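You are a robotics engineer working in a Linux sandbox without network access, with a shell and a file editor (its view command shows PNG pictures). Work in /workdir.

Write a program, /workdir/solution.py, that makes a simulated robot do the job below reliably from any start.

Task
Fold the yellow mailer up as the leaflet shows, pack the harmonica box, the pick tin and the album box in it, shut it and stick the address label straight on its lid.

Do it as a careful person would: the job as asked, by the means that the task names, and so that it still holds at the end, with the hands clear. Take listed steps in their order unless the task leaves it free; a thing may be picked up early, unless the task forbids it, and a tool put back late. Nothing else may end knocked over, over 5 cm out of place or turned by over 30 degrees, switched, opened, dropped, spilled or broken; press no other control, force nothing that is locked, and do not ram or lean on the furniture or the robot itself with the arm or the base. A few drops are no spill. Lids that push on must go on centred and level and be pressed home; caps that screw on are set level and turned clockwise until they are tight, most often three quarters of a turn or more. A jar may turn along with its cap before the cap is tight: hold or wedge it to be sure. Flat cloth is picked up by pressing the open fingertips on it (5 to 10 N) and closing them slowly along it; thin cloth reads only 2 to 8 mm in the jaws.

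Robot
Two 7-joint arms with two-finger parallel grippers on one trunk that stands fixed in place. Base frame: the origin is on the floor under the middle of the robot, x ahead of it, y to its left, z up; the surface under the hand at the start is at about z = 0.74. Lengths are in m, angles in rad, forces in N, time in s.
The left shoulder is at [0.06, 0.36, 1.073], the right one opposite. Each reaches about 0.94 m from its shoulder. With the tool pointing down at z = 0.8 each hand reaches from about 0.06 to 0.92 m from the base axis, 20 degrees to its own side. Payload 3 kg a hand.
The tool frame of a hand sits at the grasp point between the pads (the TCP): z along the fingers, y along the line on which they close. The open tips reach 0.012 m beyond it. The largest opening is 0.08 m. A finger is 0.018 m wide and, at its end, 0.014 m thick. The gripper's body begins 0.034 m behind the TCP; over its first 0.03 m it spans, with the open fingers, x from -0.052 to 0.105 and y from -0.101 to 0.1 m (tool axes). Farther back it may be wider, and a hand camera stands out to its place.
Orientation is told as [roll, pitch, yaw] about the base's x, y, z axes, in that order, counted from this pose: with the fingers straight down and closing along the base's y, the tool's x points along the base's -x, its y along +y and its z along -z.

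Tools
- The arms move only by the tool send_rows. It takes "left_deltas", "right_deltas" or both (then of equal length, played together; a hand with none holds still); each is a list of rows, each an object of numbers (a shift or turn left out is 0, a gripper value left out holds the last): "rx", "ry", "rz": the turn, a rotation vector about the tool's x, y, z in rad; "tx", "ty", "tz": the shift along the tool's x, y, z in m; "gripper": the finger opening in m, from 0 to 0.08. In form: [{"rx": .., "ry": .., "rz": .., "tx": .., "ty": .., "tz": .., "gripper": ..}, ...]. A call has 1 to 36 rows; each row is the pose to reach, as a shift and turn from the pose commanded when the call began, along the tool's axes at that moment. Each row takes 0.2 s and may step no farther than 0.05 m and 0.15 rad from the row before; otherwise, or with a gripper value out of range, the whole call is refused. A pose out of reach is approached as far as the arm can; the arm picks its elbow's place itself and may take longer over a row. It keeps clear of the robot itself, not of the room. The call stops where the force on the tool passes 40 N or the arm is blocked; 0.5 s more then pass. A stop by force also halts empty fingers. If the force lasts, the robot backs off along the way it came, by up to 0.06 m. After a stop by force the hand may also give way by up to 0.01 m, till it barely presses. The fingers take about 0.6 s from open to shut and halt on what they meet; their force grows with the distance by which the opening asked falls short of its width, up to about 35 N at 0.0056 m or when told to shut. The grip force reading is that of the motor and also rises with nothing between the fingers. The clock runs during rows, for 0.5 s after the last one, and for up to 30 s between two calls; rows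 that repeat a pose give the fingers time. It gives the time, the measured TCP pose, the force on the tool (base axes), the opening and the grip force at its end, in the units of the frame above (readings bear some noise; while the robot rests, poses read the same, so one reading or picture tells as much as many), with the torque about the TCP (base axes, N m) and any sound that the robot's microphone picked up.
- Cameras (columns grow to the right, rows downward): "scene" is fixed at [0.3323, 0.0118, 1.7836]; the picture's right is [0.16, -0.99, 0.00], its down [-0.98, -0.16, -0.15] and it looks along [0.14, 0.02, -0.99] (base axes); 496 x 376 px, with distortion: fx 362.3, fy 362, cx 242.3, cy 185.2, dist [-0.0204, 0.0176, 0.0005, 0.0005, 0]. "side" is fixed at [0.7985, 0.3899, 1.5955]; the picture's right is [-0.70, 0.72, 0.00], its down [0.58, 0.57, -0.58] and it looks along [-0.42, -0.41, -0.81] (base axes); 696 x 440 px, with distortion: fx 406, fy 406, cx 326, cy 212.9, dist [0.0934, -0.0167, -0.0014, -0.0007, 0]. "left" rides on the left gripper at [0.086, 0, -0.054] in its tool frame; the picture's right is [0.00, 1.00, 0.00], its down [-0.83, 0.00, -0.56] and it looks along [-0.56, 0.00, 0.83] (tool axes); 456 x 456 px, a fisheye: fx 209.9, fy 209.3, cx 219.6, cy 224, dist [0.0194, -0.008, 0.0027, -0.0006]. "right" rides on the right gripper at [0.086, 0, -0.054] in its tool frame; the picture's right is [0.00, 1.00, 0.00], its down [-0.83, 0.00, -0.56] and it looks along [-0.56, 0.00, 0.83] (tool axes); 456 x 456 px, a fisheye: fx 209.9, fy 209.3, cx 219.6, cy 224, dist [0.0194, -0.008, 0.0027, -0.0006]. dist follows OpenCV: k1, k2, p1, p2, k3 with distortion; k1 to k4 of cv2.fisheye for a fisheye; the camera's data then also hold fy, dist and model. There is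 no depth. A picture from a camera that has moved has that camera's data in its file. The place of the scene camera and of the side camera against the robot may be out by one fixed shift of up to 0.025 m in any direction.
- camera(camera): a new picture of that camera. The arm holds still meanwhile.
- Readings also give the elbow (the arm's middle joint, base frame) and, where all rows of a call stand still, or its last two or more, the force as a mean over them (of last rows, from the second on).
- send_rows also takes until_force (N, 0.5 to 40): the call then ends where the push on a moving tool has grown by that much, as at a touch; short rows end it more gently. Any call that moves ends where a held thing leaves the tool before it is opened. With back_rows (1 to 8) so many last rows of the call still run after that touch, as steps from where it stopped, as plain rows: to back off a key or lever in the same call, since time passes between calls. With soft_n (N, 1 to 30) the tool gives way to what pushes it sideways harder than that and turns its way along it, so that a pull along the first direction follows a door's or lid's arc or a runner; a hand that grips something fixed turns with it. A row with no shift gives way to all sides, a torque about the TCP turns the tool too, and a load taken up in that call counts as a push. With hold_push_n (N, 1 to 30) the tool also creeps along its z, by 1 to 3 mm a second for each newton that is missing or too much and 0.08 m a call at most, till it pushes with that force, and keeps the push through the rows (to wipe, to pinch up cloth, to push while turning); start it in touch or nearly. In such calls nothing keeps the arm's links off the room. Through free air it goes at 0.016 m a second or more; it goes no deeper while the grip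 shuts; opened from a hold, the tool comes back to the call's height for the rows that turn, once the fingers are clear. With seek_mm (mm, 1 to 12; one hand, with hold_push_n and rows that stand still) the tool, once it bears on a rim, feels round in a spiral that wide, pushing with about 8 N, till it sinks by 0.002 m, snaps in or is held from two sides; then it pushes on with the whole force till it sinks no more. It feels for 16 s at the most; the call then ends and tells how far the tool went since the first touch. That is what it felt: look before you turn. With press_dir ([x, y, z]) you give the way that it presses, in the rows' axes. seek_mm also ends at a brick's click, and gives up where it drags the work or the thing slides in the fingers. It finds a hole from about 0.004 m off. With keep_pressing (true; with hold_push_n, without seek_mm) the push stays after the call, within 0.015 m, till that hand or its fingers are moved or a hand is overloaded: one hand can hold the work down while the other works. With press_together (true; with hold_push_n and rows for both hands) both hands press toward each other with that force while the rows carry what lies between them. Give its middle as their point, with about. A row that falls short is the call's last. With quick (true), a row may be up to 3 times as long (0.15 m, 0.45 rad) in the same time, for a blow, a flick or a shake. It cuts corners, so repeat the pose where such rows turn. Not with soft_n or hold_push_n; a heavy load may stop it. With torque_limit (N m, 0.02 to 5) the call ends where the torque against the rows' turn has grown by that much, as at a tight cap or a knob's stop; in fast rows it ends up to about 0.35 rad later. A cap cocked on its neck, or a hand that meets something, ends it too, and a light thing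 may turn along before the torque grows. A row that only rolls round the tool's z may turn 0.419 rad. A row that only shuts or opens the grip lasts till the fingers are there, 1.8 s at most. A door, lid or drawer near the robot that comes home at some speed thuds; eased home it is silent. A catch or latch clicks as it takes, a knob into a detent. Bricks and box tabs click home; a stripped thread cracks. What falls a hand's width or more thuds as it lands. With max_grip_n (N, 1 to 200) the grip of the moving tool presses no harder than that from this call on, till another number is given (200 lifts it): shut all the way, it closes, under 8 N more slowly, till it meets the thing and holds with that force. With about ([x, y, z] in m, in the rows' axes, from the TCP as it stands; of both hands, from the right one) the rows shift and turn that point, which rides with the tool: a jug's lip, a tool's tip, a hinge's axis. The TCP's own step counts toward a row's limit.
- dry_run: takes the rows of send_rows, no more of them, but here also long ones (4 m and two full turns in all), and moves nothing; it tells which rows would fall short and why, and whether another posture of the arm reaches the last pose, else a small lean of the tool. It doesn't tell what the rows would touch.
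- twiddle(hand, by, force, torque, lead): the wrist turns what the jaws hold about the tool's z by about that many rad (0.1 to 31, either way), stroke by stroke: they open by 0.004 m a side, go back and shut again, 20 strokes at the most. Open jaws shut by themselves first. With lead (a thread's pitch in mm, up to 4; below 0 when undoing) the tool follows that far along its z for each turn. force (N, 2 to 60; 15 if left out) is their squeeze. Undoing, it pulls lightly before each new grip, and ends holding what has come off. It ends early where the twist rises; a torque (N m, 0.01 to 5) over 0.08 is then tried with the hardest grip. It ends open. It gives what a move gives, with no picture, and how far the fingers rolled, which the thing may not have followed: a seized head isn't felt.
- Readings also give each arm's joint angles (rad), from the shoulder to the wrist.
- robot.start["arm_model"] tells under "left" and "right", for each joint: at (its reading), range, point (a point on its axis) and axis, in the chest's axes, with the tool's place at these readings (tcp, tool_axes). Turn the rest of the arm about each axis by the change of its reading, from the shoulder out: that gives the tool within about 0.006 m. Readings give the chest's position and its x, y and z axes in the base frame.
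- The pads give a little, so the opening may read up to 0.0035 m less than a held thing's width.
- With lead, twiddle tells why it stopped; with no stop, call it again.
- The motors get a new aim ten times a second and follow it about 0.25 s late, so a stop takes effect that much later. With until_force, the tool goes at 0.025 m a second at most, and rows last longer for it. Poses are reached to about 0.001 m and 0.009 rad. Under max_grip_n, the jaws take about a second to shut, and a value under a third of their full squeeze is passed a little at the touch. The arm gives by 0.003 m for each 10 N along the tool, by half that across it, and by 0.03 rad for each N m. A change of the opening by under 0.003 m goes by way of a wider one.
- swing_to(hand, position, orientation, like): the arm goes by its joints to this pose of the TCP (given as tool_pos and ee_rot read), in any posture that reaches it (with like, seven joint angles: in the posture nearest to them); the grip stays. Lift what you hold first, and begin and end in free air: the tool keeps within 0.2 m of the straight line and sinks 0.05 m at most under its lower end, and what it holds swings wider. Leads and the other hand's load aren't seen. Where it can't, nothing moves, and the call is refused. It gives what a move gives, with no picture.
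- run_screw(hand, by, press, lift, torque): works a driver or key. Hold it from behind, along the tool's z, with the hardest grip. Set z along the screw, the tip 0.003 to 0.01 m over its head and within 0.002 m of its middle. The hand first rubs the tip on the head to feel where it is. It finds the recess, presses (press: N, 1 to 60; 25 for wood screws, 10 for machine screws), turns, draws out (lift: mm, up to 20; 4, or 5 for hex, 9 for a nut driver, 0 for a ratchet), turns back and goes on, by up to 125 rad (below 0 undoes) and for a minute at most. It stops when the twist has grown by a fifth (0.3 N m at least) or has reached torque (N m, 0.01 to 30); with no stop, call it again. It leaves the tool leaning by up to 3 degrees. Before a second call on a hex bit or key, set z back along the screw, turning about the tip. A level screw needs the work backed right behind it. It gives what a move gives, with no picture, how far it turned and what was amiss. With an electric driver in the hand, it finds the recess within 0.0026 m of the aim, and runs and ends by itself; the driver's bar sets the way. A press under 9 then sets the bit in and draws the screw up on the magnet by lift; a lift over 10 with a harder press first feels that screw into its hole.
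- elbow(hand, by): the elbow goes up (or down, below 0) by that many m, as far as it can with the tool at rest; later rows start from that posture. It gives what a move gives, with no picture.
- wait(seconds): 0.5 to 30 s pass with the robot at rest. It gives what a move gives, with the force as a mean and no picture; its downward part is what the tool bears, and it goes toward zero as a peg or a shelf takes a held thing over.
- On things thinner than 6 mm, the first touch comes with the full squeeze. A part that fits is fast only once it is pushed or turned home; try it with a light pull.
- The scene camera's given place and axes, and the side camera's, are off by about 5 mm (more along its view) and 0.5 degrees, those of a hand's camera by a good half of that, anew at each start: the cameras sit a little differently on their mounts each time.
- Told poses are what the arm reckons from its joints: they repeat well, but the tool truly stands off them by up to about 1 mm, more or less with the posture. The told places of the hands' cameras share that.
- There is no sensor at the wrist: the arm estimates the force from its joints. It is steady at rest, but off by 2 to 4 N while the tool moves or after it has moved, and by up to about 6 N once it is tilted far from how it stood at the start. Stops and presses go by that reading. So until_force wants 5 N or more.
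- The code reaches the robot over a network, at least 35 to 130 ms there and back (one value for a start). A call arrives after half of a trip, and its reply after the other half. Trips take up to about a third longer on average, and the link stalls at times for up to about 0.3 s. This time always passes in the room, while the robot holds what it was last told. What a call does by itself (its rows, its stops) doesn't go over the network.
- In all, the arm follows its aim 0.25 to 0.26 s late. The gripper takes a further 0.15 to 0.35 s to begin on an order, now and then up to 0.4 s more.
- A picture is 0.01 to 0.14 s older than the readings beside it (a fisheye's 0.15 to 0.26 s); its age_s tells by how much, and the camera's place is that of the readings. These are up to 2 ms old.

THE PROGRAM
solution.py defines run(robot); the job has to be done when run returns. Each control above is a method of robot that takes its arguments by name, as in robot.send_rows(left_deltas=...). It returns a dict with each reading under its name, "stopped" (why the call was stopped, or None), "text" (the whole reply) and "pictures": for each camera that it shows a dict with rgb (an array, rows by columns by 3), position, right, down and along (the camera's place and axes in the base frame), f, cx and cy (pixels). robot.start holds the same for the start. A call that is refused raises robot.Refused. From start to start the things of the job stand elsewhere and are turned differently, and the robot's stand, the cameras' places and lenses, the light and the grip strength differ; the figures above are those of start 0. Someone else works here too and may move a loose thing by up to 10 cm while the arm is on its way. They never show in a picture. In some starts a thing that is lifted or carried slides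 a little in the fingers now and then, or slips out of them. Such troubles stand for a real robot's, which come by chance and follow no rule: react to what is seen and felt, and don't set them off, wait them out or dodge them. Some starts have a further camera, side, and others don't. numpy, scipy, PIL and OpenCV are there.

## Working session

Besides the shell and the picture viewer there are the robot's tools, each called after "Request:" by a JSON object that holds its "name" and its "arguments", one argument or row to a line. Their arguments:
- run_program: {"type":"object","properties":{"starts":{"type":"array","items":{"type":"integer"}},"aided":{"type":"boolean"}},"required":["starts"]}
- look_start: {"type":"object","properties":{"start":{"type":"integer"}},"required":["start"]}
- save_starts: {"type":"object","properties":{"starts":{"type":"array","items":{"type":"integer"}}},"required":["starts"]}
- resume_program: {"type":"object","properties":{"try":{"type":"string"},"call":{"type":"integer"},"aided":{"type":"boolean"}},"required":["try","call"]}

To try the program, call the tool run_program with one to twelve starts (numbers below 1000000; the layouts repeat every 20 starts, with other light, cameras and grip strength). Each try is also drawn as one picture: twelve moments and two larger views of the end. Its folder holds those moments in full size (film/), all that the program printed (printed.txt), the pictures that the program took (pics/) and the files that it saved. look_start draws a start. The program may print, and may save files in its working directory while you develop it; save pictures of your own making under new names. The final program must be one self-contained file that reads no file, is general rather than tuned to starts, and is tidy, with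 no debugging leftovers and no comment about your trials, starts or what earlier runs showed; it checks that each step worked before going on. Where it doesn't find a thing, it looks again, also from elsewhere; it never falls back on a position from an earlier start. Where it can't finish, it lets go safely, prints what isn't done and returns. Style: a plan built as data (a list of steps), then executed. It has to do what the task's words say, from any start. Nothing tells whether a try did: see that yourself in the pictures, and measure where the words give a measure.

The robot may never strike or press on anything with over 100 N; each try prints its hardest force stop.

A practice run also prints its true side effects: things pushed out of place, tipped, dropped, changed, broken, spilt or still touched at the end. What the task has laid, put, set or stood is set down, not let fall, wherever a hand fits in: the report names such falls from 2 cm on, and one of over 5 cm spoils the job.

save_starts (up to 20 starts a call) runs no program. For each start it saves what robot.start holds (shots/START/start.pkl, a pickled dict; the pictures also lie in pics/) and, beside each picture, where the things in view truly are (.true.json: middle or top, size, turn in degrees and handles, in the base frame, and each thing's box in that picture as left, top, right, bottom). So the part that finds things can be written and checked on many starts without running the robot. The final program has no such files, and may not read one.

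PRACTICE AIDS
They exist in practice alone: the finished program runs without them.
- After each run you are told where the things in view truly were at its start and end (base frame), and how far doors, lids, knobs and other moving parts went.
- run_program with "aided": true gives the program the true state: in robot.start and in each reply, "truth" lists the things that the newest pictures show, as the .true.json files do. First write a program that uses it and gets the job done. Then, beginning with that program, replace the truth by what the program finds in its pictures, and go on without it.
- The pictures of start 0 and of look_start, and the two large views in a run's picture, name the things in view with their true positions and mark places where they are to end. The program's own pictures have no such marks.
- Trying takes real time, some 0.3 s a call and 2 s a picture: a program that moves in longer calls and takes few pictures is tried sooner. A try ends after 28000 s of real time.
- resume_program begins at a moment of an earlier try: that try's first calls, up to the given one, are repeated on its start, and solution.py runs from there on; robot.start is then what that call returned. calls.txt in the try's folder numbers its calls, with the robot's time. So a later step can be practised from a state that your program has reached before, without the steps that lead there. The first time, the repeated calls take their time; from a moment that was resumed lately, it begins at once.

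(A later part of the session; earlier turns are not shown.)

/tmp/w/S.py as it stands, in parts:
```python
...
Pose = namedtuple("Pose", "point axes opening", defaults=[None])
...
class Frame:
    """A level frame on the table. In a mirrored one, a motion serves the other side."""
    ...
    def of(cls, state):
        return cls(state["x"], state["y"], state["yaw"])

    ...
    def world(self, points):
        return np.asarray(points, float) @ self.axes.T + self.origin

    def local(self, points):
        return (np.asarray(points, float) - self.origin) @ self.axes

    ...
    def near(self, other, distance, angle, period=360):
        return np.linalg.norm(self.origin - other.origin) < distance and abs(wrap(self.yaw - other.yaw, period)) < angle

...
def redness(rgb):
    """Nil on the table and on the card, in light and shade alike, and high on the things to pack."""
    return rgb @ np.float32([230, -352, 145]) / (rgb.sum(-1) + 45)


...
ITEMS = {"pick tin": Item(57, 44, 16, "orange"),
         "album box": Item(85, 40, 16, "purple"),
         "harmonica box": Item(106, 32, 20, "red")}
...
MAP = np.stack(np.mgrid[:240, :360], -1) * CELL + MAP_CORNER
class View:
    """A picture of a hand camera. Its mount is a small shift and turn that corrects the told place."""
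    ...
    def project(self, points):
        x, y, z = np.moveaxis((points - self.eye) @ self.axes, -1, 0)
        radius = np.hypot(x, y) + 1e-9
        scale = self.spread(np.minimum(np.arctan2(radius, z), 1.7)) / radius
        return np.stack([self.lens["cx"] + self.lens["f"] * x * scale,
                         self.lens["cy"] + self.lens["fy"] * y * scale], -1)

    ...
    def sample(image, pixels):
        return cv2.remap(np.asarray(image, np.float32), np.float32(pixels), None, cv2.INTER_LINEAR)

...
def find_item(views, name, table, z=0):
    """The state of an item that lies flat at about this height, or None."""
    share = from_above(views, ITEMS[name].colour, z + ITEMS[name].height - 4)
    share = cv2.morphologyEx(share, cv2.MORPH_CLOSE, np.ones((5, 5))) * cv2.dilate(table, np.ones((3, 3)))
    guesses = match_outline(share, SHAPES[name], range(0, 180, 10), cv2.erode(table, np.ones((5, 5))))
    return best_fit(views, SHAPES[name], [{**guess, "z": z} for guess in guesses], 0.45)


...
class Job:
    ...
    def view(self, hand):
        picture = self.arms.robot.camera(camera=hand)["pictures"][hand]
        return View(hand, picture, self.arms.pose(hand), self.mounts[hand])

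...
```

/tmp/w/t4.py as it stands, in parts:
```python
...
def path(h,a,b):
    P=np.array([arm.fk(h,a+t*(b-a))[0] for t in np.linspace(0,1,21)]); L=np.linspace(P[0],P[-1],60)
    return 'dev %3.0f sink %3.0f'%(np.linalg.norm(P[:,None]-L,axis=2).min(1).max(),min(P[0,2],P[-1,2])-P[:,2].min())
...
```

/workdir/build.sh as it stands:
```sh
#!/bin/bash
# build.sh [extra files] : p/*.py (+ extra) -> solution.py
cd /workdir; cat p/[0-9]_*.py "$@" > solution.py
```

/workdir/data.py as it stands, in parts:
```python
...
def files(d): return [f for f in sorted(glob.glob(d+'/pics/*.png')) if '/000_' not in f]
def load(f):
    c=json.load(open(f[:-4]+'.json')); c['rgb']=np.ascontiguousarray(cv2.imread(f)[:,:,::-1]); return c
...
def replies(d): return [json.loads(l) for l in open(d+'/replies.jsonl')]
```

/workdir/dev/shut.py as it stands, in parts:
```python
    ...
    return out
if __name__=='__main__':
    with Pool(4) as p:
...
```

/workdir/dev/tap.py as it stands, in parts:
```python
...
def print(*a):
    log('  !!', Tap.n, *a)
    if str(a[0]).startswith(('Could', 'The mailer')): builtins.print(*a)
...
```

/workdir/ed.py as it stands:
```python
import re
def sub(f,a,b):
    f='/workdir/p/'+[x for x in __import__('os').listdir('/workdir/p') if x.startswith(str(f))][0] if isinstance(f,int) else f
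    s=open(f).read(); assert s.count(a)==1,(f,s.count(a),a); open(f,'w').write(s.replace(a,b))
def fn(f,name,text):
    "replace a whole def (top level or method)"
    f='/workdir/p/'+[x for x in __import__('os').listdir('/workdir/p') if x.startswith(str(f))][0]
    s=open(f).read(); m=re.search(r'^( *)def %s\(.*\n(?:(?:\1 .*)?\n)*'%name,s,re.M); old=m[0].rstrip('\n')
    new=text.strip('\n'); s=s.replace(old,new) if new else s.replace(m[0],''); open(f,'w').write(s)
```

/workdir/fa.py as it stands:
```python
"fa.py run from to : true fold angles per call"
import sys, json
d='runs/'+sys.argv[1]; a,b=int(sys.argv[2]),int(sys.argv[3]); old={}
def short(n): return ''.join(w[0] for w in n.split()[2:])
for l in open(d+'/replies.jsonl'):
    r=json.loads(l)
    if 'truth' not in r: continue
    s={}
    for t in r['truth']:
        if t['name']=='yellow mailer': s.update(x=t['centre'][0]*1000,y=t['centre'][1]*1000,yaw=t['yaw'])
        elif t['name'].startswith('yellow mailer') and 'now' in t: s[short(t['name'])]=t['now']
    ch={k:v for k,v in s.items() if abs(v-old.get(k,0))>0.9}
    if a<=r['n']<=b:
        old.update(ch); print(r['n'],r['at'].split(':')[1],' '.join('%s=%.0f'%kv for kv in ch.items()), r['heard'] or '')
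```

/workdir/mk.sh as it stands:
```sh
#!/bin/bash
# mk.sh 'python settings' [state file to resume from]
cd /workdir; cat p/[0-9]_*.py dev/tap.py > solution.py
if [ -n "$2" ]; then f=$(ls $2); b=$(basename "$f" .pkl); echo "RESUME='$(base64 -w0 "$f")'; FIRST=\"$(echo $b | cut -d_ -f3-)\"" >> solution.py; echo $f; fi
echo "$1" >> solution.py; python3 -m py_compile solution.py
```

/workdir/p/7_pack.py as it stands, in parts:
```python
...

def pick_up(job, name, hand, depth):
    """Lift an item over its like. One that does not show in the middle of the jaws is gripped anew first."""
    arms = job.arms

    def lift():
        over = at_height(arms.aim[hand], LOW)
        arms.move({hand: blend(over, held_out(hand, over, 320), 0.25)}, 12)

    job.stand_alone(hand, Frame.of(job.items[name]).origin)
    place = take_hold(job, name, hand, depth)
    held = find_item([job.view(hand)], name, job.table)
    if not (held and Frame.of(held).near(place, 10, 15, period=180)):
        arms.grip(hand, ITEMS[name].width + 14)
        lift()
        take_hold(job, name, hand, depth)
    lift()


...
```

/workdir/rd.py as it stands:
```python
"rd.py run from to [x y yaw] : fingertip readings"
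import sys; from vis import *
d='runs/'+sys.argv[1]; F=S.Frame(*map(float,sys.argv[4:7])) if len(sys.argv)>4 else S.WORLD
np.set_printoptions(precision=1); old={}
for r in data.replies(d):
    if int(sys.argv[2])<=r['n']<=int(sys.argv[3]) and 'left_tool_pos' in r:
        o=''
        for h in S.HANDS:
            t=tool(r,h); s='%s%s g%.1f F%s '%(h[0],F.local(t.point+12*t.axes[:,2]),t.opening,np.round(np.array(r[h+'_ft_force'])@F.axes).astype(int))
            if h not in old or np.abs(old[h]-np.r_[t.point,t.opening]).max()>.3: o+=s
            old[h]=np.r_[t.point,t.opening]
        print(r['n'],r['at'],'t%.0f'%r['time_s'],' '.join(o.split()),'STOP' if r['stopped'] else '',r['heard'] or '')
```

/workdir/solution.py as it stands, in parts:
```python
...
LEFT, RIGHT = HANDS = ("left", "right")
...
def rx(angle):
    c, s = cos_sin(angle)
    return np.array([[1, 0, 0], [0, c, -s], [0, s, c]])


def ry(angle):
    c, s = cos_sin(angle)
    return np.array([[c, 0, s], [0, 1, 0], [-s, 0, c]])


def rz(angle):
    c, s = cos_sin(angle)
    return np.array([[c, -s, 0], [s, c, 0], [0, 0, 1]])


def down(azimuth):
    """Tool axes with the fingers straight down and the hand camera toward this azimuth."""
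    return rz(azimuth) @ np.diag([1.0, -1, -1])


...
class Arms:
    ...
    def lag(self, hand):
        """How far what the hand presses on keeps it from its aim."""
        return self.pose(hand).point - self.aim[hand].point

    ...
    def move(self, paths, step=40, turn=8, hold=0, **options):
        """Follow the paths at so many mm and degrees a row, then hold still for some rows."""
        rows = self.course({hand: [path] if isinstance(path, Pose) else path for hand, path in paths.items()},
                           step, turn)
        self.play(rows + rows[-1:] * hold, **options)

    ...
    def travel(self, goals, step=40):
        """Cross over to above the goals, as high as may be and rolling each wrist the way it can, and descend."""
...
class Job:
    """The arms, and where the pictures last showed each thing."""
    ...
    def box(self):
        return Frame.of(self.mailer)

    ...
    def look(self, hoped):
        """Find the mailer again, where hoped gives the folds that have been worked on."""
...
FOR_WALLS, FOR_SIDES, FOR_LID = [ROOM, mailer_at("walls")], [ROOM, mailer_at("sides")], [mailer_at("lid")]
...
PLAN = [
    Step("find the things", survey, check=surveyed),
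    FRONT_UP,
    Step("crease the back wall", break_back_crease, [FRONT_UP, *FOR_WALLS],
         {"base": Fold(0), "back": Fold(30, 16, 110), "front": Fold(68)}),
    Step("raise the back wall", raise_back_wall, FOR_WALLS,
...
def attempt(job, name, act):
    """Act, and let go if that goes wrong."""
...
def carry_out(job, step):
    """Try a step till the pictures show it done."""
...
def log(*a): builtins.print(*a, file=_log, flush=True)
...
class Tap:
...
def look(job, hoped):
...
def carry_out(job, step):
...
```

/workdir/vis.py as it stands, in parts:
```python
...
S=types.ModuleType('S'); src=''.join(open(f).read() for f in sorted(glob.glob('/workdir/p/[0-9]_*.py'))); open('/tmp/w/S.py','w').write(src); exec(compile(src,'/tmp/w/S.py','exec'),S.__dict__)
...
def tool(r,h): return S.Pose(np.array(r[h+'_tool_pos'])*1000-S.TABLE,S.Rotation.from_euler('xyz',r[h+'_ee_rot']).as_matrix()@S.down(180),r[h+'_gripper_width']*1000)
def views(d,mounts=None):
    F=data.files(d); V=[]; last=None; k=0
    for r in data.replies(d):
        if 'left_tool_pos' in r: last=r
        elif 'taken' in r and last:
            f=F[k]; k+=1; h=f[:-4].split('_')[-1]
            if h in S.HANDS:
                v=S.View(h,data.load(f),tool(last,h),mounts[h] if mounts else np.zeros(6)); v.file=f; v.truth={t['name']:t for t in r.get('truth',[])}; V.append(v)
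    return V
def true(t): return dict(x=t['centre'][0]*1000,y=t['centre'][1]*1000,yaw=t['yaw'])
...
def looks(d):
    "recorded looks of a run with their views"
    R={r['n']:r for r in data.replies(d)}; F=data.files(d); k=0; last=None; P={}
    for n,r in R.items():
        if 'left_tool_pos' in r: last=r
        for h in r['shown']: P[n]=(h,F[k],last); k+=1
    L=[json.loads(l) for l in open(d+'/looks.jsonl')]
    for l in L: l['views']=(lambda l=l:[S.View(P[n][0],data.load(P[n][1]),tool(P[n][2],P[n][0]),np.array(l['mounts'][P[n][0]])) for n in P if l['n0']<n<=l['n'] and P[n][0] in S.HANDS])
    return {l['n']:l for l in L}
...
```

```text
truly, parts that move: yellow mailer right lid wing turns from 90 (shut) to 0 (open) degrees: -0 at the start, -0 to 165 on the way, 96.3 at the end; yellow mailer right back ear turns from 90 (shut) to 0 (open) degrees: -0 at the start, -6.7 to 144.8 on the way, 89.5 at the end; yellow mailer left front ear turns from 90 (shut) to 0 (open) degrees: -0 at the start, -56.8 to 158.8 on the way, 89.5 at the end; yellow mailer front wall turns from 90 (shut) to 0 (open) degrees: -0 at the start, -0 to 156.1 on the way, 90.5 at the end; yellow mailer right wall top turns from 90 (shut) to 0 (open) degrees: -0 at the start, -0.7 to 90.3 on the way, 88.6 at the end; yellow mailer right inner wall turns from 90 (shut) to 0 (open) degrees: -0 at the start, -0 to 112.7 on the way, 90.8 at the end; yellow mailer right outer wall turns from 90 (shut) to 0 (open) degrees: 0 at the start, -1.4 to 90.4 on the way, 89.6 at the end; yellow mailer lid turns from 90 (shut) to 0 (open) degrees: -0 at the start, -88.1 to 93.3 on the way, 92.6 at the end
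The mailer is folded, packed, shut and labelled.

start 819: the program ran to its end; ended at 1334 s after 584 calls; force stops 0; side effects: none; picture: runs/051_start819/film.png
truly, at the start (base frame, m): yellow mailer middle [0.48, -0.084, 0.742], turned 9.0 degrees; harmonica box middle [0.302, -0.297, 0.75], turned 80.0 degrees; yellow mailer inside top [0.479, -0.08, 0.743], turned 9.0 degrees; pick tin middle [0.48, -0.298, 0.748], turned -98.0 degrees; album box middle [0.603, -0.323, 0.748], turned -30.0 degrees; address label middle [0.527, 0.345, 0.815], turned -90.0 degrees; yellow mailer left front ear middle [0.386, -0.191, 0.742], turned to -0.0 degrees (shut 90.0, open 0.0); yellow mailer front wall middle [0.495, -0.174, 0.742], turned to -0.0 degrees (shut 90.0, open 0.0); yellow mailer right lid wing middle [0.553, 0.113, 0.742], turned to -0.0 degrees (shut 90.0, open 0.0); yellow mailer lid middle [0.45, 0.096, 0.742], turned to -0.0 degrees (shut 90.0, open 0.0); yellow mailer tuck flap middle [0.436, 0.182, 0.741], turned to 0.0 degrees (shut 90.0, open 0.0); yellow mailer right back ear middle [0.574, 0.023, 0.742], turned to -0.0 degrees (shut 90.0, open 0.0); yellow mailer back wall middle [0.465, 0.007, 0.742], turned to -0.0 degrees (shut 90.0, open 0.0); yellow mailer left outer wall middle [0.358, -0.104, 0.742], turned to 0.0 degrees (shut 90.0, open 0.0); yellow mailer right front ear middle [0.603, -0.155, 0.742], turned to -0.0 degrees (shut 90.0, open 0.0); yellow mailer left wall top middle [0.319, -0.11, 0.742], turned to -0.0 degrees (shut 90.0, open 0.0)
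truly, at the end (base frame, m): yellow mailer middle [0.47, -0.038, 0.741], turned -179.0 degrees; harmonica box middle [0.468, -0.042, 0.769], turned 0.0 degrees; yellow mailer inside top [0.47, -0.042, 0.743], turned -179.0 degrees; pick tin middle [0.444, -0.037, 0.751], turned -90.0 degrees; album box middle [0.495, -0.038, 0.751], turned 91.0 degrees; address label middle [0.447, -0.035, 0.812], turned -179.0 degrees; yellow mailer right wall top middle [0.385, -0.039, 0.813], turned to 89.1 degrees (shut 90.0, open 0.0); yellow mailer lid middle [0.47, -0.04, 0.81], turned to 93.1 degrees (shut 90.0, open 0.0); yellow mailer front wall middle [0.469, 0.018, 0.777], turned to 90.2 degrees (shut 90.0, open 0.0); yellow mailer tuck flap middle [0.469, 0.015, 0.776], turned to 86.4 degrees (shut 90.0, open 0.0); yellow mailer right front ear middle [0.385, -0.008, 0.776], turned to 89.5 degrees (shut 90.0, open 0.0); yellow mailer right lid wing middle [0.397, -0.043, 0.784], turned to 97.8 degrees (shut 90.0, open 0.0); yellow mailer left wall top middle [0.555, -0.037, 0.813], turned to 86.9 degrees (shut 90.0, open 0.0); yellow mailer right inner wall middle [0.389, -0.039, 0.778], turned to 90.3 degrees (shut 90.0, open 0.0); yellow mailer right outer wall middle [0.382, -0.039, 0.777], turned to 89.6 degrees (shut 90.0, open 0.0); yellow mailer back wall middle [0.471, -0.095, 0.777], turned to 89.3 degrees (shut 90.0, open 0.0)
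truly, parts that move: yellow mailer left front ear turns from 90 (shut) to 0 (open) degrees: -0 at the start, -53.5 to 159.9 on the way, 89.5 at the end; yellow mailer front wall turns from 90 (shut) to 0 (open) degrees: -0 at the start, -0 to 155.2 on the way, 90.2 at the end; yellow mailer right lid wing turns from 90 (shut) to 0 (open) degrees: -0 at the start, -0 to 167.6 on the way, 97.8 at the end; yellow mailer lid turns from 90 (shut) to 0 (open) degrees: -0 at the start, -87.6 to 93.9 on the way, 93.1 at the end; yellow mailer tuck flap turns from 90 (shut) to 0 (open) degrees: 0 at the start, -1.2 to 111.8 on the way, 86.4 at the end; yellow mailer right back ear turns from 90 (shut) to 0 (open) degrees: -0 at the start, -8.3 to 144 on the way, 89.5 at the end; yellow mailer back wall turns from 90 (shut) to 0 (open) degrees: -0 at the start, -0 to 140.2 on the way, 89.3 at the end; yellow mailer left outer wall turns from 90 (shut) to 0 (open) degrees: 0 at the start, 0 to 90.4 on the way, 89.6 at the end
The mailer is folded, packed, shut and labelled.
```

```bash
cd /workdir && rm -rf bak_051 && cp -r p bak_051 && ./build.sh; for d in runs/051_*; do echo "$d drags $(grep -c '"at": "drag' $d/replies.jsonl) regrips $(python3 - <<E
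import json
R=[json.loads(l) for l in open('$d/replies.jsonl')]
print([r['n'] for r in R if r['at'].startswith('pick_up') and r['call']!='camera'], 'of', sum(r['at'].startswith('pick_up') and r['call']=='camera' for r in R))
E
)"; grep "!!\|passed its limit" $d/log.txt | grep -v "folded, packed" | cut -c1-150; done
```

```text
runs/051_start800 drags 0 regrips [86, 416] of 0
runs/051_start804 drags 0 regrips [75, 100] of 0
runs/051_start806 drags 0 regrips [41, 83, 108, 473] of 0
    145 raise_front_wall:1008 F 2 2 stopped in row 3 (right hand): the force on the tool passed its limit at 40 N (the readings are from after the  
  !! 145 raise the front wall: stopped in row 3 (right hand): the force on the tool passed its limit at 40 N (the readings are from after the stop); t
runs/051_start808 drags 2 regrips [61, 83, 435] of 0
runs/051_start809 drags 0 regrips [41] of 0
runs/051_start810 drags 0 regrips [41, 63, 357, 388] of 0
runs/051_start811 drags 0 regrips [41, 77] of 0
runs/051_start812 drags 0 regrips [72, 395, 426] of 0
    110 raise_front_wall:1009 F 1 1 stopped in row 4 (right hand): the force on the tool passed its limit at 40 N (the readings are from after the  
  !! 110 raise the front wall: stopped in row 4 (right hand): the force on the tool passed its limit at 40 N (the readings are from after the stop); t
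runs/051_start813 drags 0 regrips [41, 393] of 0
    119 raise_front_wall:1010 F 0 1 stopped in row 4 (right hand): the force on the tool passed its limit at 40 N (the readings are from after the  
  !! 119 raise the front wall: stopped in row 4 (right hand): the force on the tool passed its limit at 40 N (the readings are from after the stop); t
runs/051_start815 drags 0 regrips [41, 63, 363] of 0
runs/051_start818 drags 0 regrips [40, 79, 461] of 0
    269 roll_side:1244 F 4 1 stopped in row 15 (left hand): the force on the tool passed its limit at 40 N (the readings are from after the  
  !! 269 roll the left side wall: stopped in row 15 (left hand): the force on the tool passed its limit at 40 N (the readings are from after the stop)
runs/051_start819 drags 0 regrips [41, 66, 102, 440] of 0
  !! 398 pack the pick tin: stopped in row 3 (left hand): the held thing left the tool; the commanded pose is now the measured one
```

```bash
cd /workdir && sed -n 1001,1013p runs/051_start806/solution.py; python3 rd.py 051_start806 141 146;python3 rd.py 051_start812 105 111; python3 rd.py 051_start813 113 120; python3 fa.py 051_start813 113 120 | cut -c1-160
```

```text
    arms.move({RIGHT: holder(8), LEFT: picker(-134, 5)}, 8)
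    arms.move({RIGHT: holder(-1.8), LEFT: picker(-134, -1.5)}, 1)
    level = arms.lag(LEFT)[2] - 1.2
    arms.move({LEFT: [picker(-134, level), picker(-128, level), picker(-124, level)],
               RIGHT: [holder(-2), holder(-3), holder(-3, 46)]}, 1.2)
    edge = -124 + (arms.lag(LEFT) @ box.axes)[1]
    arms.move({LEFT: [picker(edge + 3, level), picker(edge + 4, level + 9.5, 9)]}, 2)
    arms.move({LEFT: lifter(edge + 4, level + 1.6)}, 2, 2.9)
    arms.move({LEFT: [under(10, 9, 8, 9, 3), under(16, 11, 18, 9, 2), under(25, 14, 25, 9, 0)]}, 3)
    arms.move({LEFT: [under(40, 18, 25, 5, -1), under(60, 20, 25, 0, -1)]
               + [on_front(box, angle) for angle in (80, 100, 115, 131)],
               RIGHT: [holder(-3, 46), holder(-2.5, 49)]}, 6)
    arms.wait(SET_TIME)
141 raise_front_wall:1001 t264 l[451.2 92.2 5.3] g40.0 F[ 1 -2 -1] r[451. -93.5 10.7] g69.9 F[-1 1 1]  
142 raise_front_wall:1002 t266 l[451.6 92.3 0.3] g40.0 F[ 1 -2 4] r[450.4 -93.5 6.3] g69.9 F[-6 -1 16]  
143 raise_front_wall:1004 t269 l[451.7 85.9 0.6] g39.8 F[-1 8 1]  
144 raise_front_wall:1007 t271 l[452.4 85.4 5.5] g40.3 F[ 2 6 -1] r[451.2 -93.5 6.3] g69.9 F[-5 -5 19]  
145 raise_front_wall:1008 t272 l[451.1 84. 5.3] g40.0 F[-1 -1 -2] STOP 
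146 let_go:1726 t274 l[442. 84.3 64.7] g40.0 F[ 0 -1 -3]  
105 raise_front_wall:1001 t213 l[455.3 137.2 5.3] g40.0 F[1 1 0] r[456.4 -47.8 11.2] g70.3 F[0 0 1]  
106 raise_front_wall:1002 t216 l[456. 137.1 0.1] g40.2 F[0 3 6] r[456.6 -47.7 6. ] g70.2 F[-3 -1 14]  
107 raise_front_wall:1004 t218 l[455.5 130.2 0.7] g39.8 F[-1 10 -2]  
108 raise_front_wall:1007 t220 l[456.8 129.5 5.8] g40.2 F[ 2 10 -1] r[457.1 -47.8 6. ] g70.2 F[-3 -5 17]  
109 raise_front_wall:1008 t221 l[454.4 129.3 5.5] g39.8 F[ 2 10 2]  
110 raise_front_wall:1009 t222 l[454.8 129.2 7.6] g40.0 F[0 2 0] STOP 
111 let_go:1726 t224 l[445. 140.8 65.6] g40.0 F[ 0 1 -1] r[457.9 -48.2 6.3] g70.3 F[1 0 0]  
113 raise_front_wall:1001 t217 l[480.1 99.9 4.8] g40.1 F[-1 0 1] r[477.2 -85.9 11.1] g69.6 F[0 0 2]  
114 raise_front_wall:1002 t220 l[480.9 99.2 0.6] g40.1 F[-2 1 6] r[477.3 -85.3 6. ] g69.8 F[-4 0 14]  
115 raise_front_wall:1004 t223 l[480.5 94.2 1. ] g40.1 F[-1 10 2]  
116 raise_front_wall:1007 t224 l[481.3 93.8 6.1] g40.1 F[0 6 0]  
117 raise_front_wall:1008 t225 l[479.5 93.1 5.8] g39.6 F[1 9 2]  
118 raise_front_wall:1009 t227 l[481.2 87.5 18.5] g40.1 F[-3 14 0] r[478.9 -87.8 5.9] g69.8 F[-3 -9 17]  
119 raise_front_wall:1010 t228 l[481.4 79. 28.4] g40.1 F[0 0 0] r[478.7 -88.9 6.4] g69.6 F[0 0 1] STOP 
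120 let_go:1726 t230 l[474.1 104.1 82.1] g40.1 F[-1 0 0] r[478.6 -88.4 6.2] g69.6 F[0 0 1]  
113 1001 x=477 y=-44 yaw=180 
114 1002  
115 1004 yaw=179 
116 1007 fw=5 bw=1 
117 1008 fw=2 bw=0 
118 1009 x=478 y=-48 fw=14 
119 1010 x=480 y=-58 yaw=-180 fw=9 
120 1726  
```

```bash
cd /workdir && cat > dev/held.py <<'E'
import sys,pickle; sys.path.insert(0,'/workdir')
from vis import *
from multiprocessing import Pool
def grips(d):
    F=data.files(d); k=0; last=None; T={}; out=[]
    mounts=[json.loads(l) for l in open(d+'/looks.jsonl')][0]['mounts']
    for r in data.replies(d):
        T.update({t['name']:t for t in r.get('truth',[])})
        if 'left_tool_pos' in r: last=r
        for h in r['shown']:
            f=F[k]; k+=1
            if r['call']=='camera' and h in S.HANDS:
                p=tool(last,h)
                if p.point[2]<30 and p.opening>25:
                    n=min(S.ITEMS,key=lambda n:np.linalg.norm(np.array(T[n]['centre'][:2])*1000-p.point[:2]))
                    out.append((d,r['n'],n,h,f,p,np.array(mounts[h]),true(T[n]),T[n]['centre'][2]))
    return out
def one(g):
    d,n,name,h,f,p,m,t,z=g; p=S.Pose(*p); v=S.View(h,data.load(f),p,m); it=S.ITEMS[name]
    place=S.Frame(*p.point[:2],np.degrees(np.arctan2(*p.axes[1::-1,0]))); off=place.local(S.Frame.of(t).origin)[0]
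    fi=S.find_item([v],name,np.ones(S.MAP.shape[:2],np.uint8))
    xs=it.length/2+np.arange(-24,25,6)
    pts=place.world(np.stack(np.meshgrid(xs,np.arange(-12,13,3),[it.height/2],indexing='ij'),-1)[:,:,0])
    px=v.project(pts); c=v.sample(v.colours[it.colour],px).mean(1); red=S.redness(v.sample(v.rgb,px)).mean(1)
    return '%s %3d %s off %3d find %s  '%(d[-3:],n,name[:3],off,fi and '%3d'%place.local(S.Frame.of(fi).origin)[0] or '---')+''.join(str(int(9*a)) for a in c)+' '+' '.join('%3d'%a for a in red)
if __name__=='__main__':
    G=[g[:5]+(tuple(g[5]),)+g[6:] for d in sorted(glob.glob('runs/05[01]_*')) for g in grips(d)]
    G.sort(key=lambda g:g[2])
    with Pool(4) as p: print('\n'.join(p.map(one,G)))
E
OMP_NUM_THREADS=1 python3 dev/held.py
```

```text
712  48 alb off   0 find ---  699990000  33  40  40  39  31   1   1   1   0
712  52 alb off -14 find ---  999000000  46  41  26   1   0   1   1   5  25
712  56 alb off  15 find ---  148999990  26  28  45  52  47  42  43  38   0
712  60 alb off -40 find ---  000000000   0   0   1  11  27  24  20  18  20
800  71 alb off   0 find   0  799990000  37  43  44  43  42   0  18  12  19
800 392 alb off   0 find  -1  999990000  44  49  50  39  41   0   0   0   0
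804  54 alb off   0 find   0  799990000  38  44  45  43  39   2   0   0   0
804 405 alb off   0 find   0  899990000  45  46  50  41  39  69  75  79  61
806  65 alb off   1 find   0  899910000  27  36  38  36  26  -4  -5  -5  -4
806 449 alb off   2 find   0  899990000  33  40  42  39  31  -1   0   0   0
808  60 alb off   0 find ---  352000000  32  36  36  36  29   4   2   3   2
808 411 alb off   1 find   0  899990000  38  42  42  25  38  -2  -1  -1  -1
809  62 alb off   0 find  -2  223000000  32  36  36  39  34   0  -1   0  -1
809 374 alb off   0 find   0  799990000  41  44  47  47  39   6   6   6   5
810 387 alb off   0 find ---  799990000  43  47  48  45  43   1   1   1   0
811  62 alb off   1 find   0  799990000  41  48  49  39  42   1  -1  -1  -1
811 394 alb off   0 find   0  459900000  30  34  39  37  30  -3  -2  -1  -2
812  57 alb off   0 find  -1  646610000  23  30  30  35  24  -3  -3  -2  -3
812 394 alb off   1 find ---  799990000  36  40  41  34  37  -2  -1   0  -1
813  62 alb off   0 find  -1  799990000  29  36  37  37  34  -2  -1  -2   0
813 423 alb off   0 find   0  899990000  43  47  50  42  42  -2  -2  -1  -2
815  62 alb off   0 find ---  799990000  34  40  41  35  38  -2  -2  -2  -3
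815 393 alb off   2 find   0  799990000  37  42  43  44  40  -1  -1  -1   0
818  61 alb off   0 find  -1  799200000  29  35  35  25  14  18  50  69  69
818 437 alb off   0 find  -1  999990000  40  50  51  46  35   1   0   0   0
819  87 alb off   0 find   0  799990000  39  44  46  41  42   1   1   2   2
819 439 alb off   0 find ---  899990000  31  36  40  36  34   0   0   0   0
712  69 har off   0 find ---  688887760  46  59  61  61  61  55  51  31   4
712  73 har off -15 find ---  993000000  67  67  20   2   1   0   1   1   1
712  77 har off  15 find  14  999999990  71  80  80  73  74  68  70  66   1
712  81 har off -51 find ---  000000000   2   1   1   1   1   0   0   0   0
712  85 har off  50 find  60  033432000  26  28  29  33  34  37  35  36  34
800  40 har off   0 find   0  999990000  63  63  64  68  61   1   1   0   0
800  57 har off   1 find   0  999990000  66  66  67  63  54  11   6   6   5
800 415 har off   0 find ---  999990000  83  80  74  63  70   0   0   0   0
804  40 har off   0 find   0  999990000  69  63  60  72  66   1   1   0   0
804 428 har off   0 find   0  999990000  80  76  68  66  68   0   0  -1  -1
806  40 har off   0 find ---  999990000  59  59  64  61  58  -2  -2  -3  -3
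806 472 har off   0 find ---  999990000  67  61  59  59  60   0   0   0   0
808  40 har off   0 find   0  999990000  73  70  74  78  71   3   3   3  18
808 434 har off   0 find ---  999990000  83  81  78  71  71   3   5   3   3
809  40 har off   0 find  -1  999990000  60  57  60  69  65   2   0  -1   0
809 397 har off   0 find  -1  999990000  71  73  70  71  63   7   8   7   6
810  40 har off   1 find ---  999990000  79  67  66  69  69   1   2   1   1
810 421 har off   1 find   0  999990000  87  84  74  73  72   1   2   2   1
811  40 har off   3 find -12  999999000  67  72  77  66  61  51  -1  -1  -1
811 417 har off   0 find   0  999990000  64  64  68  68  56   1   0  -1  -1
812  40 har off   0 find   6  999990000  60  54  57  61  58   0  -1  -1  -1
812 425 har off   2 find ---  999990000  72  69  63  62  59  -1   0   0   0
813  40 har off   0 find ---  999990000  70  64  60  60  64  -1  -1  -1   0
813 446 har off   0 find   0  999990000  76  75  67  70  68  -1   0  12  12
815  40 har off   0 find ---  999990000  65  64  68  62  63  -2  -2  -2  -2
815 416 har off   0 find   0  999990000  77  74  68  64  66  -2  -2  -2  -2
818  39 har off   0 find ---  999990000  56  56  60  64  57  -2  -2  -1  -1
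818 460 har off   2 find ---  999990000  78  72  71  66  65   0   1   0   0
819  40 har off   1 find ---  999990000  65  58  62  70  64   3   0   1   0
819  65 har off   0 find ---  999990000  85  78  79  73  63   5   6   5   5
819 470 har off   0 find   0  999990000  87  84  79  74  72   3   4   3   2
712  13 pic off   0 find ---  000000000   0   0   0   1   0   1   0   1   1
712  17 pic off -13 find -18  900000000  39  44  15   0   0  -1   8  41  42
712  21 pic off  15 find  10  765599000  28  27  27  27  38  42  44  27   0
712  25 pic off -26 find -29  000000000   4   0   0   0   0  37  46  48  34
712  29 pic off  26 find  21  676659800  28  28  27  26  24  31  35  45  42
800  85 pic off   0 find ---  779990000  33  35  40  43  44   1   0   0   0
800 369 pic off   2 find   0  759990000  34  31  39  38  39   5   2   1   1
804  74 pic off   0 find ---  789990000  33  34  37  38  38   9   0   0   1
804  99 pic off   2 find ---  079992000  21  31  39  47  53  14   7   5   4
804 382 pic off   0 find   0  759990000  28  24  34  35  33   0  -1   0  -1
806  82 pic off   0 find ---  889990000  33  34  36  38  38   0   0  -1   0
806 107 pic off   1 find ---  179990000  21  25  28  35  36  -6  -6  -5  -5
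806 426 pic off   1 find   0  869940000  23  20  28  28  31  -4  -5  -5  -5
808  82 pic off   0 find ---  879990000  38  38  41  44  41   3   3   3   3
808 388 pic off   0 find   0  779800000  34  35  39  42  76  80  79  77  70
809  76 pic off   0 find   0  769952000  36  33  41  41  48  15   1   0   0
809 351 pic off   0 find  -1  779500000  35  36  40  43  41   9   6   5   2
810  62 pic off   2 find ---  779990000  32  34  39  35  39   4   1   0   1
810 356 pic off   0 find ---  789990000  34  36  42  41  42   2   1   1   1
811  76 pic off   1 find ---  779991000  27  29  35  36  34  11  -1   0  -1
811 371 pic off   0 find   0  789990000  26  29  34  36  35  18  30  34  38
812  71 pic off   1 find ---  869950000  34  29  37  40  42  10  -1   0  -1
812 371 pic off   0 find   0  869900000  33  30  37  35  45   2  -2  -2  -2
813  76 pic off   0 find   0  239950000  27  28  35  38  42   5  -2  -2  -2
813 392 pic off   0 find ---  789970000  24  26  31  30  35  48  42  41  30
815  84 pic off   2 find  -2  249990000  25  26  34  38  39  -2  -1  -1  -1
815 362 pic off   2 find ---  799990000  32  33  34  34  34   3   0   0  -1
818  78 pic off   1 find ---  779980000  28  28  32  31  37  -3  -2  -2  -2
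818 414 pic off   0 find  -2  779980000  30  31  32  28  35   0  -3  -3  -3
819 101 pic off   0 find ---  769990000  36  33  42  44  47   3   3   1   2
819 397 pic off   1 find  -1  379990000  29  33  39  40  43   4   0   0   0
819 416 pic off   1 find  -1  369930000  29  32  39  38  42   9   0   0   0
numpy/_core/fromnumeric.py:3860: RuntimeWarning: Mean of empty slice.
  return _methods._mean(a, axis=axis, dtype=dtype,
numpy/_core/_methods.py:144: RuntimeWarning: invalid value encountered in divide
  ret = ret.dtype.type(ret / rcount)
```

```bash
cd /workdir && PYTHONPATH=/workdir python3 - <<'E'
from ed import *
sub(7,'''def pick_up(job, name, hand, depth):''','''def shows_in_place(view, name, place):
    """Whether an item's colour ends where its end toward the camera should be."""
    length, _, height, colour = ITEMS[name]
    lines = [[(length / 2 + x, y, height / 2) for y in range(-12, 13, 3)] for x in (-12, 12)]
    inside, beyond = view.sample(view.colours[colour], view.project(place.world(lines))).mean(1)
    return inside > beyond + 0.15


def pick_up(job, name, hand, depth):''')
sub(7,'''    held = find_item([job.view(hand)], name, job.table)
    if not (held and Frame.of(held).near(place, 10, 15, period=180)):
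''','''    if not shows_in_place(job.view(hand), name, place):
''')
E
python3 - <<'E'
import json,glob,numpy as np
for d in sorted(glob.glob('/workdir/runs/04[07]_*')+glob.glob('/workdir/runs/051_*')):
    R=[json.loads(l) for l in open(d+'/replies.jsonl')]
    s=''
    k=0
    for r in R:
        if r['at'].startswith('raise_front_wall'):
            k+=1
            if 3<=k<=9: s+=' %s'%('STOP' if r['stopped'] else '%3d,%2d'%tuple(r['right_ft_force'][1:]))
        elif k: k=0; s+=' |'
    print(d[-12:],s)
E
```

```text
040_start500    0,14  -4,17  -5,18  -7,19 -11,21  -9,19  -8,19 |
040_start501   -1,12  -7,17  -8,18  -7,17  -9,16  -8,15  -8,15 |
040_start502    2,17  -2,20  -2,20  -2,19  -6,20  -6,19  -7,20 |
040_start503    0,13  -5,16  -5,16  -5,16  -8,17  -7,16  -6,16 |
040_start504   -2,13  -7,16  -7,15  -7,15  -9,15  -9,14  -9,14 |
040_start505    0,12  -5,15  -6,16  -6,15  -9,16  -8,15  -8,15 |
040_start508    1,14  -3,18  -3,16  -4,16  -6,20  -4,17  -4,17 |
040_start509 
040_start510    0,12  -5,15  -4,15  -4,15 -10,15  -7,14  -7,14 |
040_start514   -1,16  -5,19  -5,17  -6,18  -9,19 -10,21  -8,19 |
040_start517   -1,16  -6,19  -5,18  -6,18  -9,18  -8,17  -8,17 |
040_start519   -2,15  -6,19  -6,20  -7,19  -9,17  -9,19  -8,16 |
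047_start700    0,12  -6,16  -6,16  -7,16 -11,20  -2,15  -2,15 |
047_start701    0,12  -6,17  -5,17  -6,16  -9,17  -1,15  -2,15 |
047_start702    1,14  -2,20  -2,20  -2,19  -8,19  -4,18  -3,17 |
047_start703    0,12  -6,15  -6,15  -6,16 -10,16  -2,14  -2,14 |
047_start705    0,16  -4,18  -5,17  -7,18  -9,19  -2,16  -1,16 |
047_start707   -1,12  -4,17  -4,16  -4,16  -8,17  -1,15  -1,15 |
047_start708    0,13  -4,16  -3,16  -4,16  -7,16  -2,16  -2,15 |
047_start709    0,14  -5,18  -6,18  -6,18  -8,19  -1,16  -1,16 |
047_start712    0,11  -3,17  -4,15  -4,16 STOP |   0,15  -5,18  -5,18  -6,18  -9,19   0,15  -1,16 |
047_start714    0,15  -4,19  -5,19  -4,18 -11,18  -3,17  -4,17 |
047_start716   -1,12  -5,19  -6,18  -5,18 -10,18  -1,14  -2,14 |
047_start717    0,15  -4,20  -4,20  -4,19  -8,20 STOP |   0,15  -4,19  -4,19  -5,18  -8,19   0,18   0,18 |
051_start800   -2,14  -6,17  -7,18  -7,18 -10,17  -5,15  -5,13 |
051_start804    0,18  -5,21  -5,21  -5,20  -8,19  -5,17  -5,18 |
051_start806    0,15  -4,18  -5,18 STOP |  -1,14  -4,17  -5,18  -5,18  -6,17  -2,15  -2,15 |
051_start808   -1,14  -4,18  -5,18  -5,18  -8,18  -2,16  -3,16 |
051_start809   -2,14  -7,17  -6,17  -7,16 -11,17  -5,13  -5,13 |
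051_start810   -1,15  -6,18  -6,18  -7,18  -8,17  -2,15  -2,15 |
051_start811   -1,13  -6,16  -6,16  -6,16  -9,16  -3,17  -4,16 |
051_start812   -1,14  -5,16  -5,17  -7,17 STOP |   0,13  -6,17  -5,17  -5,17 -11,17  -3,12  -3,12 |
051_start813    0,14  -4,17  -4,17  -3,17  -8,17 STOP |   0,14  -5,17  -4,16  -5,16  -5,17   1,14   1,14 |
051_start815    1,13  -4,17  -3,17  -4,18  -7,18   0,16   0,16 |
051_start818   -1,14  -5,17  -5,17  -5,17  -8,17  -3,14  -3,14 |
051_start819   -1,14  -5,17  -6,17  -7,17  -9,20  -2,17  -2,18 |
```

```bash
cd /workdir && grep -h "passed its limit" runs/0[345]*/log.txt | grep -v '!!' | grep -v "pick_up\|slide_blank\|run:" | cut -c1-75; grep "passed its limit" runs/044*/printed.txt | cut -c6-110; sed -n 1236,1246p runs/051_start818/solution.py; python3 rd.py 051_start818 264 270; python3 fa.py 051_start818 264 270 | cut -c1-160
```

```text
    109 raise_front_wall:882 F 1 0 stopped in row 21 (left hand): the force
    127 raise_front_wall:882 F 1 1 stopped in row 20 (left hand): the force
    145 raise_front_wall:882 F 0 1 stopped in row 21 (left hand): the force
    263 roll_side:1119 F 9 5 stopped in row 10 (left hand): the force on th
    287 roll_side:1119 F 4 2 stopped in row 2 (left hand): the force on the
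    310 roll_side:1119 F 7 3 stopped in row 10 (left hand): the force on th
    89 raise_front_wall:927 F 4 2 stopped in row 4 (right hand): the force 
    269 roll_side:1119 F 7 2 stopped in row 10 (left hand): the force on th
    293 roll_side:1119 F 12 2 stopped in row 6 (left hand): the force on th
    317 roll_side:1119 F 3 2 stopped in row 2 (left hand): the force on the
    250 roll_side:1119 F 5 2 stopped in row 6 (left hand): the force on the
    273 roll_side:1119 F 4 2 stopped in row 10 (left hand): the force on th
    296 roll_side:1119 F 8 2 stopped in row 10 (left hand): the force on th
    43 stand_aside:778 F 2 0 stopped (right hand): the force on the tool pa
    97 raise_front_wall:927 F 1 2 stopped in row 3 (right hand): the force 
    113 raise_front_wall:926 F 1 3 stopped in row 3 (right hand): the force
    294 roll_side:1119 F 7 2 stopped in row 3 (left hand): the force on the
    318 roll_side:1119 F 9 3 stopped in row 4 (left hand): the force on the
    342 roll_side:1119 F 8 2 stopped in row 4 (left hand): the force on the
    84 raise_front_wall:926 F 1 2 stopped in row 3 (right hand): the force 
    310 roll_side:1119 F 3 7 stopped in row 10 (right hand): the force on t
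    349 roll_side:1119 F 3 3 stopped in row 3 (right hand): the force on th
    389 roll_side:1119 F 2 3 stopped in row 5 (right hand): the force on th
    284 roll_side:1119 F 8 0 stopped in row 10 (left hand): the force on th
    307 roll_side:1119 F 8 1 stopped in row 10 (left hand): the force on th
    330 roll_side:1119 F 12 3 stopped in row 10 (left hand): the force on t
    110 raise_front_wall:960 F 1 1 stopped in row 3 (right hand): the force
    110 raise_front_wall:960 F 0 1 stopped in row 3 (right hand): the force
    126 raise_front_wall:962 F 1 2 stopped in row 9 (right hand): the force
    140 raise_front_wall:960 F 0 2 stopped in row 3 (right hand): the force
    42 clear_the_way:1356 F 2 0 stopped in row 5 (left hand): the force on 
    105 raise_front_wall:962 F 2 2 stopped in row 3 (right hand): the force
    115 raise_front_wall:962 F 3 0 stopped in row 3 (right hand): the force
    99 raise_front_wall:980 F 1 2 stopped in row 8 (right hand): the force 
    344 press:1181 F 1 5 stopped in row 4 (right hand): the force on the to
    100 raise_front_wall:977 F 1 2 stopped in row 3 (right hand): the force
    125 raise_front_wall:986 F 1 1 stopped in row 6 (right hand): the force
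    97 raise_front_wall:983 F 2 2 stopped in row 21 (right hand): the force
    153 raise_front_wall:983 F 2 3 stopped in row 18 (right hand): the forc
    125 raise_front_wall:982 F 0 3 stopped in row 5 (right hand): the force
    97 raise_front_wall:983 F 1 1 stopped in row 4 (right hand): the force 
    99 raise_front_wall:986 F 1 2 stopped in row 5 (right hand): the force 
    144 break_back_crease:1015 F 2 3 stopped in row 1 (left hand): the forc
    110 raise_front_wall:995 F 1 0 stopped in row 8 (right hand): the force
    233 press:1200 F 1 1 stopped in row 6 (left hand): the force on the too
    97 raise_front_wall:995 F 2 1 stopped in row 4 (right hand): the force 
    258 roll_side:1224 F 3 0 stopped in row 22 (left hand): the force on th
    273 press:1200 F 2 2 stopped in row 4 (left hand): the force on the too
    55 put_label_back:1594 F 0 1 stopped in row 12 (left hand): the force o
<run_path>.Setback: stopped in row 12 (left hand): the force on the tool pa
    272 <lambda>:1831 F 1 4 stopped in row 8 (right hand): the force on the
    281 <lambda>:1831 F 1 4 stopped in row 11 (right hand): the force on th
    323 <lambda>:1831 F 1 2 stopped in row 10 (right hand): the force on th
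    332 <lambda>:1831 F 1 3 stopped in row 11 (right hand): the force on th
    416 <lambda>:1831 F 0 2 stopped in row 8 (right hand): the force on the
    443 <lambda>:1831 F 0 5 stopped in row 10 (right hand): the force on th
    267 <lambda>:1831 F 2 1 stopped in row 11 (right hand): the force on th
    384 <lambda>:1831 F 1 1 stopped in row 11 (right hand): the force on th
    399 <lambda>:1831 F 1 0 stopped in row 9 (right hand): the force on the
    408 <lambda>:1831 F 1 1 stopped in row 9 (right hand): the force on the
    134 f:1821 F 1 1 stopped in row 13 (right hand): the force on the tool 
    182 f:1821 F 1 2 stopped in row 13 (right hand): the force on the tool 
    207 <lambda>:1831 F 1 1 stopped in row 19 (right hand): the force on th
    255 <lambda>:1831 F 2 2 stopped in row 9 (right hand): the force on the
    321 <lambda>:1831 F 1 3 stopped in row 10 (right hand): the force on th
    357 <lambda>:1831 F 0 1 stopped in row 10 (right hand): the force on th
    247 <lambda>:1831 F 2 1 stopped in row 11 (right hand): the force on th
    259 <lambda>:1831 F 3 2 stopped in row 11 (right hand): the force on th
    268 <lambda>:1831 F 3 1 stopped in row 10 (right hand): the force on th
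    271 <lambda>:1831 F 2 1 stopped in row 10 (right hand): the force on th
    307 <lambda>:1831 F 0 3 stopped in row 11 (right hand): the force on th
    319 <lambda>:1831 F 2 3 stopped in row 11 (right hand): the force on th
    340 <lambda>:1831 F 2 1 stopped in row 10 (right hand): the force on th
    355 <lambda>:1831 F 1 1 stopped in row 10 (right hand): the force on th
    385 <lambda>:1831 F 1 2 stopped in row 10 (right hand): the force on th
    412 <lambda>:1831 F 1 1 stopped in row 9 (right hand): the force on the
    421 <lambda>:1831 F 1 0 stopped in row 11 (right hand): the force on th
    439 <lambda>:1831 F 1 1 stopped in row 9 (right hand): the force on the
    445 <lambda>:1831 F 2 2 stopped in row 10 (right hand): the force on th
    448 <lambda>:1831 F 1 2 stopped in row 10 (right hand): the force on th
    299 <lambda>:1831 F 0 2 stopped in row 11 (right hand): the force on th
    335 <lambda>:1831 F 0 4 stopped in row 9 (right hand): the force on the
    350 <lambda>:1831 F 0 0 stopped in row 9 (right hand): the force on the
    410 <lambda>:1831 F 0 1 stopped in row 9 (right hand): the force on the
    458 <lambda>:1831 F 1 2 stopped in row 8 (right hand): the force on the
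    228 <lambda>:1831 F 2 1 stopped in row 11 (right hand): the force on th
    258 <lambda>:1831 F 1 1 stopped in row 9 (right hand): the force on the
    348 <lambda>:1831 F 1 1 stopped in row 10 (right hand): the force on th
    411 <lambda>:1831 F 1 1 stopped in row 9 (right hand): the force on the
    110 raise_front_wall:995 F 2 1 stopped in row 5 (right hand): the force
    216 f:1820 F 1 2 stopped in row 13 (right hand): the force on the tool 
    42 clear_the_way:1436 F 1 2 stopped in row 3 (right hand): the force on
    136 f:1820 F 1 1 stopped in row 13 (right hand): the force on the tool 
    215 f:1820 F 2 2 stopped in row 13 (right hand): the force on the tool 
    218 f:1820 F 3 3 stopped in row 14 (right hand): the force on the tool 
    117 f:1820 F 3 1 stopped in row 14 (right hand): the force on the tool 
    164 f:1820 F 2 1 stopped in row 14 (right hand): the force on the tool 
    257 roll_side:1230 F 5 2 stopped in row 16 (left hand): the force on th
    99 raise_front_wall:995 F 2 2 stopped in row 6 (right hand): the force 
    506 shut_lid:1311 F 2 2 stopped in row 22 (left hand): the force on the
    100 raise_front_wall:996 F 0 2 stopped in row 3 (right hand): the force
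SB stopped in row 9 (left hand): the force on the tool passed its limit at 
    145 raise_front_wall:1008 F 2 2 stopped in row 3 (right hand): the forc
    110 raise_front_wall:1009 F 1 1 stopped in row 4 (right hand): the forc
    119 raise_front_wall:1010 F 0 1 stopped in row 4 (right hand): the forc
    269 roll_side:1244 F 4 1 stopped in row 15 (left hand): the force on th
044_start607/printed.txt:raise the front wall: stopped in row 6 (right hand): the force on the tool passe
044_start612/printed.txt:bring the mailer to where its walls can be worked on: stopped in row 19 (left ha
044_start612/printed.txt:bring the mailer to where its walls can be worked on: stopped in row 18 (left ha
044_start612/printed.txt:raise the front wall: stopped in row 8 (right hand): the force on the tool passe
044_start615/printed.txt:bring the mailer to where its walls can be worked on: stopped in row 18 (left ha
044_start616/printed.txt:crease the back wall: stopped in row 11 (left hand): the force on the tool passe
044_start616/printed.txt:square the front wall: stopped in row 12 (right hand): the force on the tool pas
044_start618/printed.txt:roll the left side wall: stopped in row 4 (left hand): the force on the tool pas
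044_start619/printed.txt:bring the mailer to where its walls can be worked on: stopped in row 18 (right h
    arms.move({holder: on_flap(box, 89, 1.3, 1.3)}, 5)
    for _ in range(3):
        arms.move({hand: over(84, 33, 12)}, 3)
        width = arms.grip(hand, 0, hold=8, max_grip_n=7)
        need(width > 7, "the side wall is not in the jaws")
        if width < 11.5:
            press((27, 24, 21, 19, 17.5, 16, 14.5))
        arms.move({hand: over(84, 31, 22)}, hold=5, max_grip_n=200)
        arms.move({hand: over(84, 17)}, 1, hold=8)
        arms.move({hand: over(84, 33)}, 3)
        if arms.clicks:
264 press:1220 t647 l[475.3 41.3 30.3] g9.4 F[-4 6 21] r[542.5 -91.1 220.6] g2.6 F[-1 -1 -1]  
265 press:1220 t649   
266 press:1220 t652   
267 press:1220 t654   
268 roll_side:1243 t656 l[474.3 41.3 30.7] g22.6 F[-1 0 0] r[542.9 -90.5 220. ] g2.5 F[-2 0 -1]  
269 roll_side:1244 t659 l[475.1 39.2 29.9] g22.6 F[-1 1 4] r[542.5 -90.5 220. ] g2.6 F[-1 1 0] STOP 
270 let_go:1726 t661 l[474.5 40.6 88.1] g21.8 F[0 1 0]  
264 1220 x=486 y=-44 yaw=-90 liw=113 low=90 lfe=90 lwt=67 lbe=90 tf=1 fw=91 bw=88 l=2 
265 1220 liw=111 lwt=68 
266 1220  
267 1220 liw=110 lwt=70 
268 1243 x=485 y=-42 liw=105 lwt=63 
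269 1244 liw=94 low=89 lwt=72 
270 1726 x=482 yaw=-89 liw=72 tf=2 lwt=42 lbe=85 low=52 
```

```bash
cd /workdir; ./mk.sh 'USE_TRUTH=False'; cat >> solution.py <<'E'
def run(robot):
    job = Job(Tap(robot)); arms = job.arms
    carry_out(job, PLAN[0])
    for s in FOR_WALLS: carry_out(job, s)
    V = {'A': (0, 0, 22, 0), 'B': (0, 0, 22, 1.5), 'D': (5, 0, 22, 0), 'E': (5, 0, 17, 0)}
    def cycle(job, v):
        yaw, roll, pitch, up = V[v]; box = job.box
        def holder(height, y=48):
            return box((0, y, height + up), rz(yaw) @ ry(roll) @ rx(-pitch) @ down(90), (8, 0, 12), 70)
        def picker(y, z, roll=0):
            return box((-25, y, z), rz(-5) @ ry(roll) @ down(-90), (-8.5, 25, 12), 40)
        def lifter(y, z, depth=0, tilt=0, roll=9):
            return box((25, y, z), rz(3) @ rx(tilt) @ ry(roll) @ down(-90), (-8.5, -25, 12 - depth))
        arms.travel({RIGHT: holder(30), LEFT: picker(-136, 27)})
        arms.move({RIGHT: holder(8), LEFT: picker(-136, 5)}, 8)
        arms.move({RIGHT: holder(-1.8), LEFT: picker(-136, -1.5)}, 1)
        level = arms.lag(LEFT)[2] - 1.2
        arms.move({LEFT: [picker(-134, level), picker(-128, level), picker(-124, level)],
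                   RIGHT: [holder(-2), holder(-3), holder(-3, 46)]}, 1.2)
        edge = -124 + (arms.lag(LEFT) @ box.axes)[1]
        t0 = arms.reading['time_s']
        try:
            for _ in range(4):
                arms.move({LEFT: [picker(edge + 3, level), picker(edge + 4.5, level + 9.5, 9), lifter(edge + 5.5, level + 1.6), picker(edge + 4, level)]}, 2, 2.9)
                F = arms.reading['right_ft_force']
            log('RES', v, 'ok', arms.reading['time_s'] - t0, F)
        except Setback as e:
            log('RES', v, 'stop', arms.reading['time_s'] - t0, str(e)[:32])
        arms.move({LEFT: picker(-140, 27), RIGHT: holder(30)}, 8)
    names = list(V); k = int(arms.reading['time_s'])
    for i in range(12):
        attempt(job, 'c', lambda job: cycle(job, names[(i + k) % 4])); job.look({})
E
```

```text
(no output)
```

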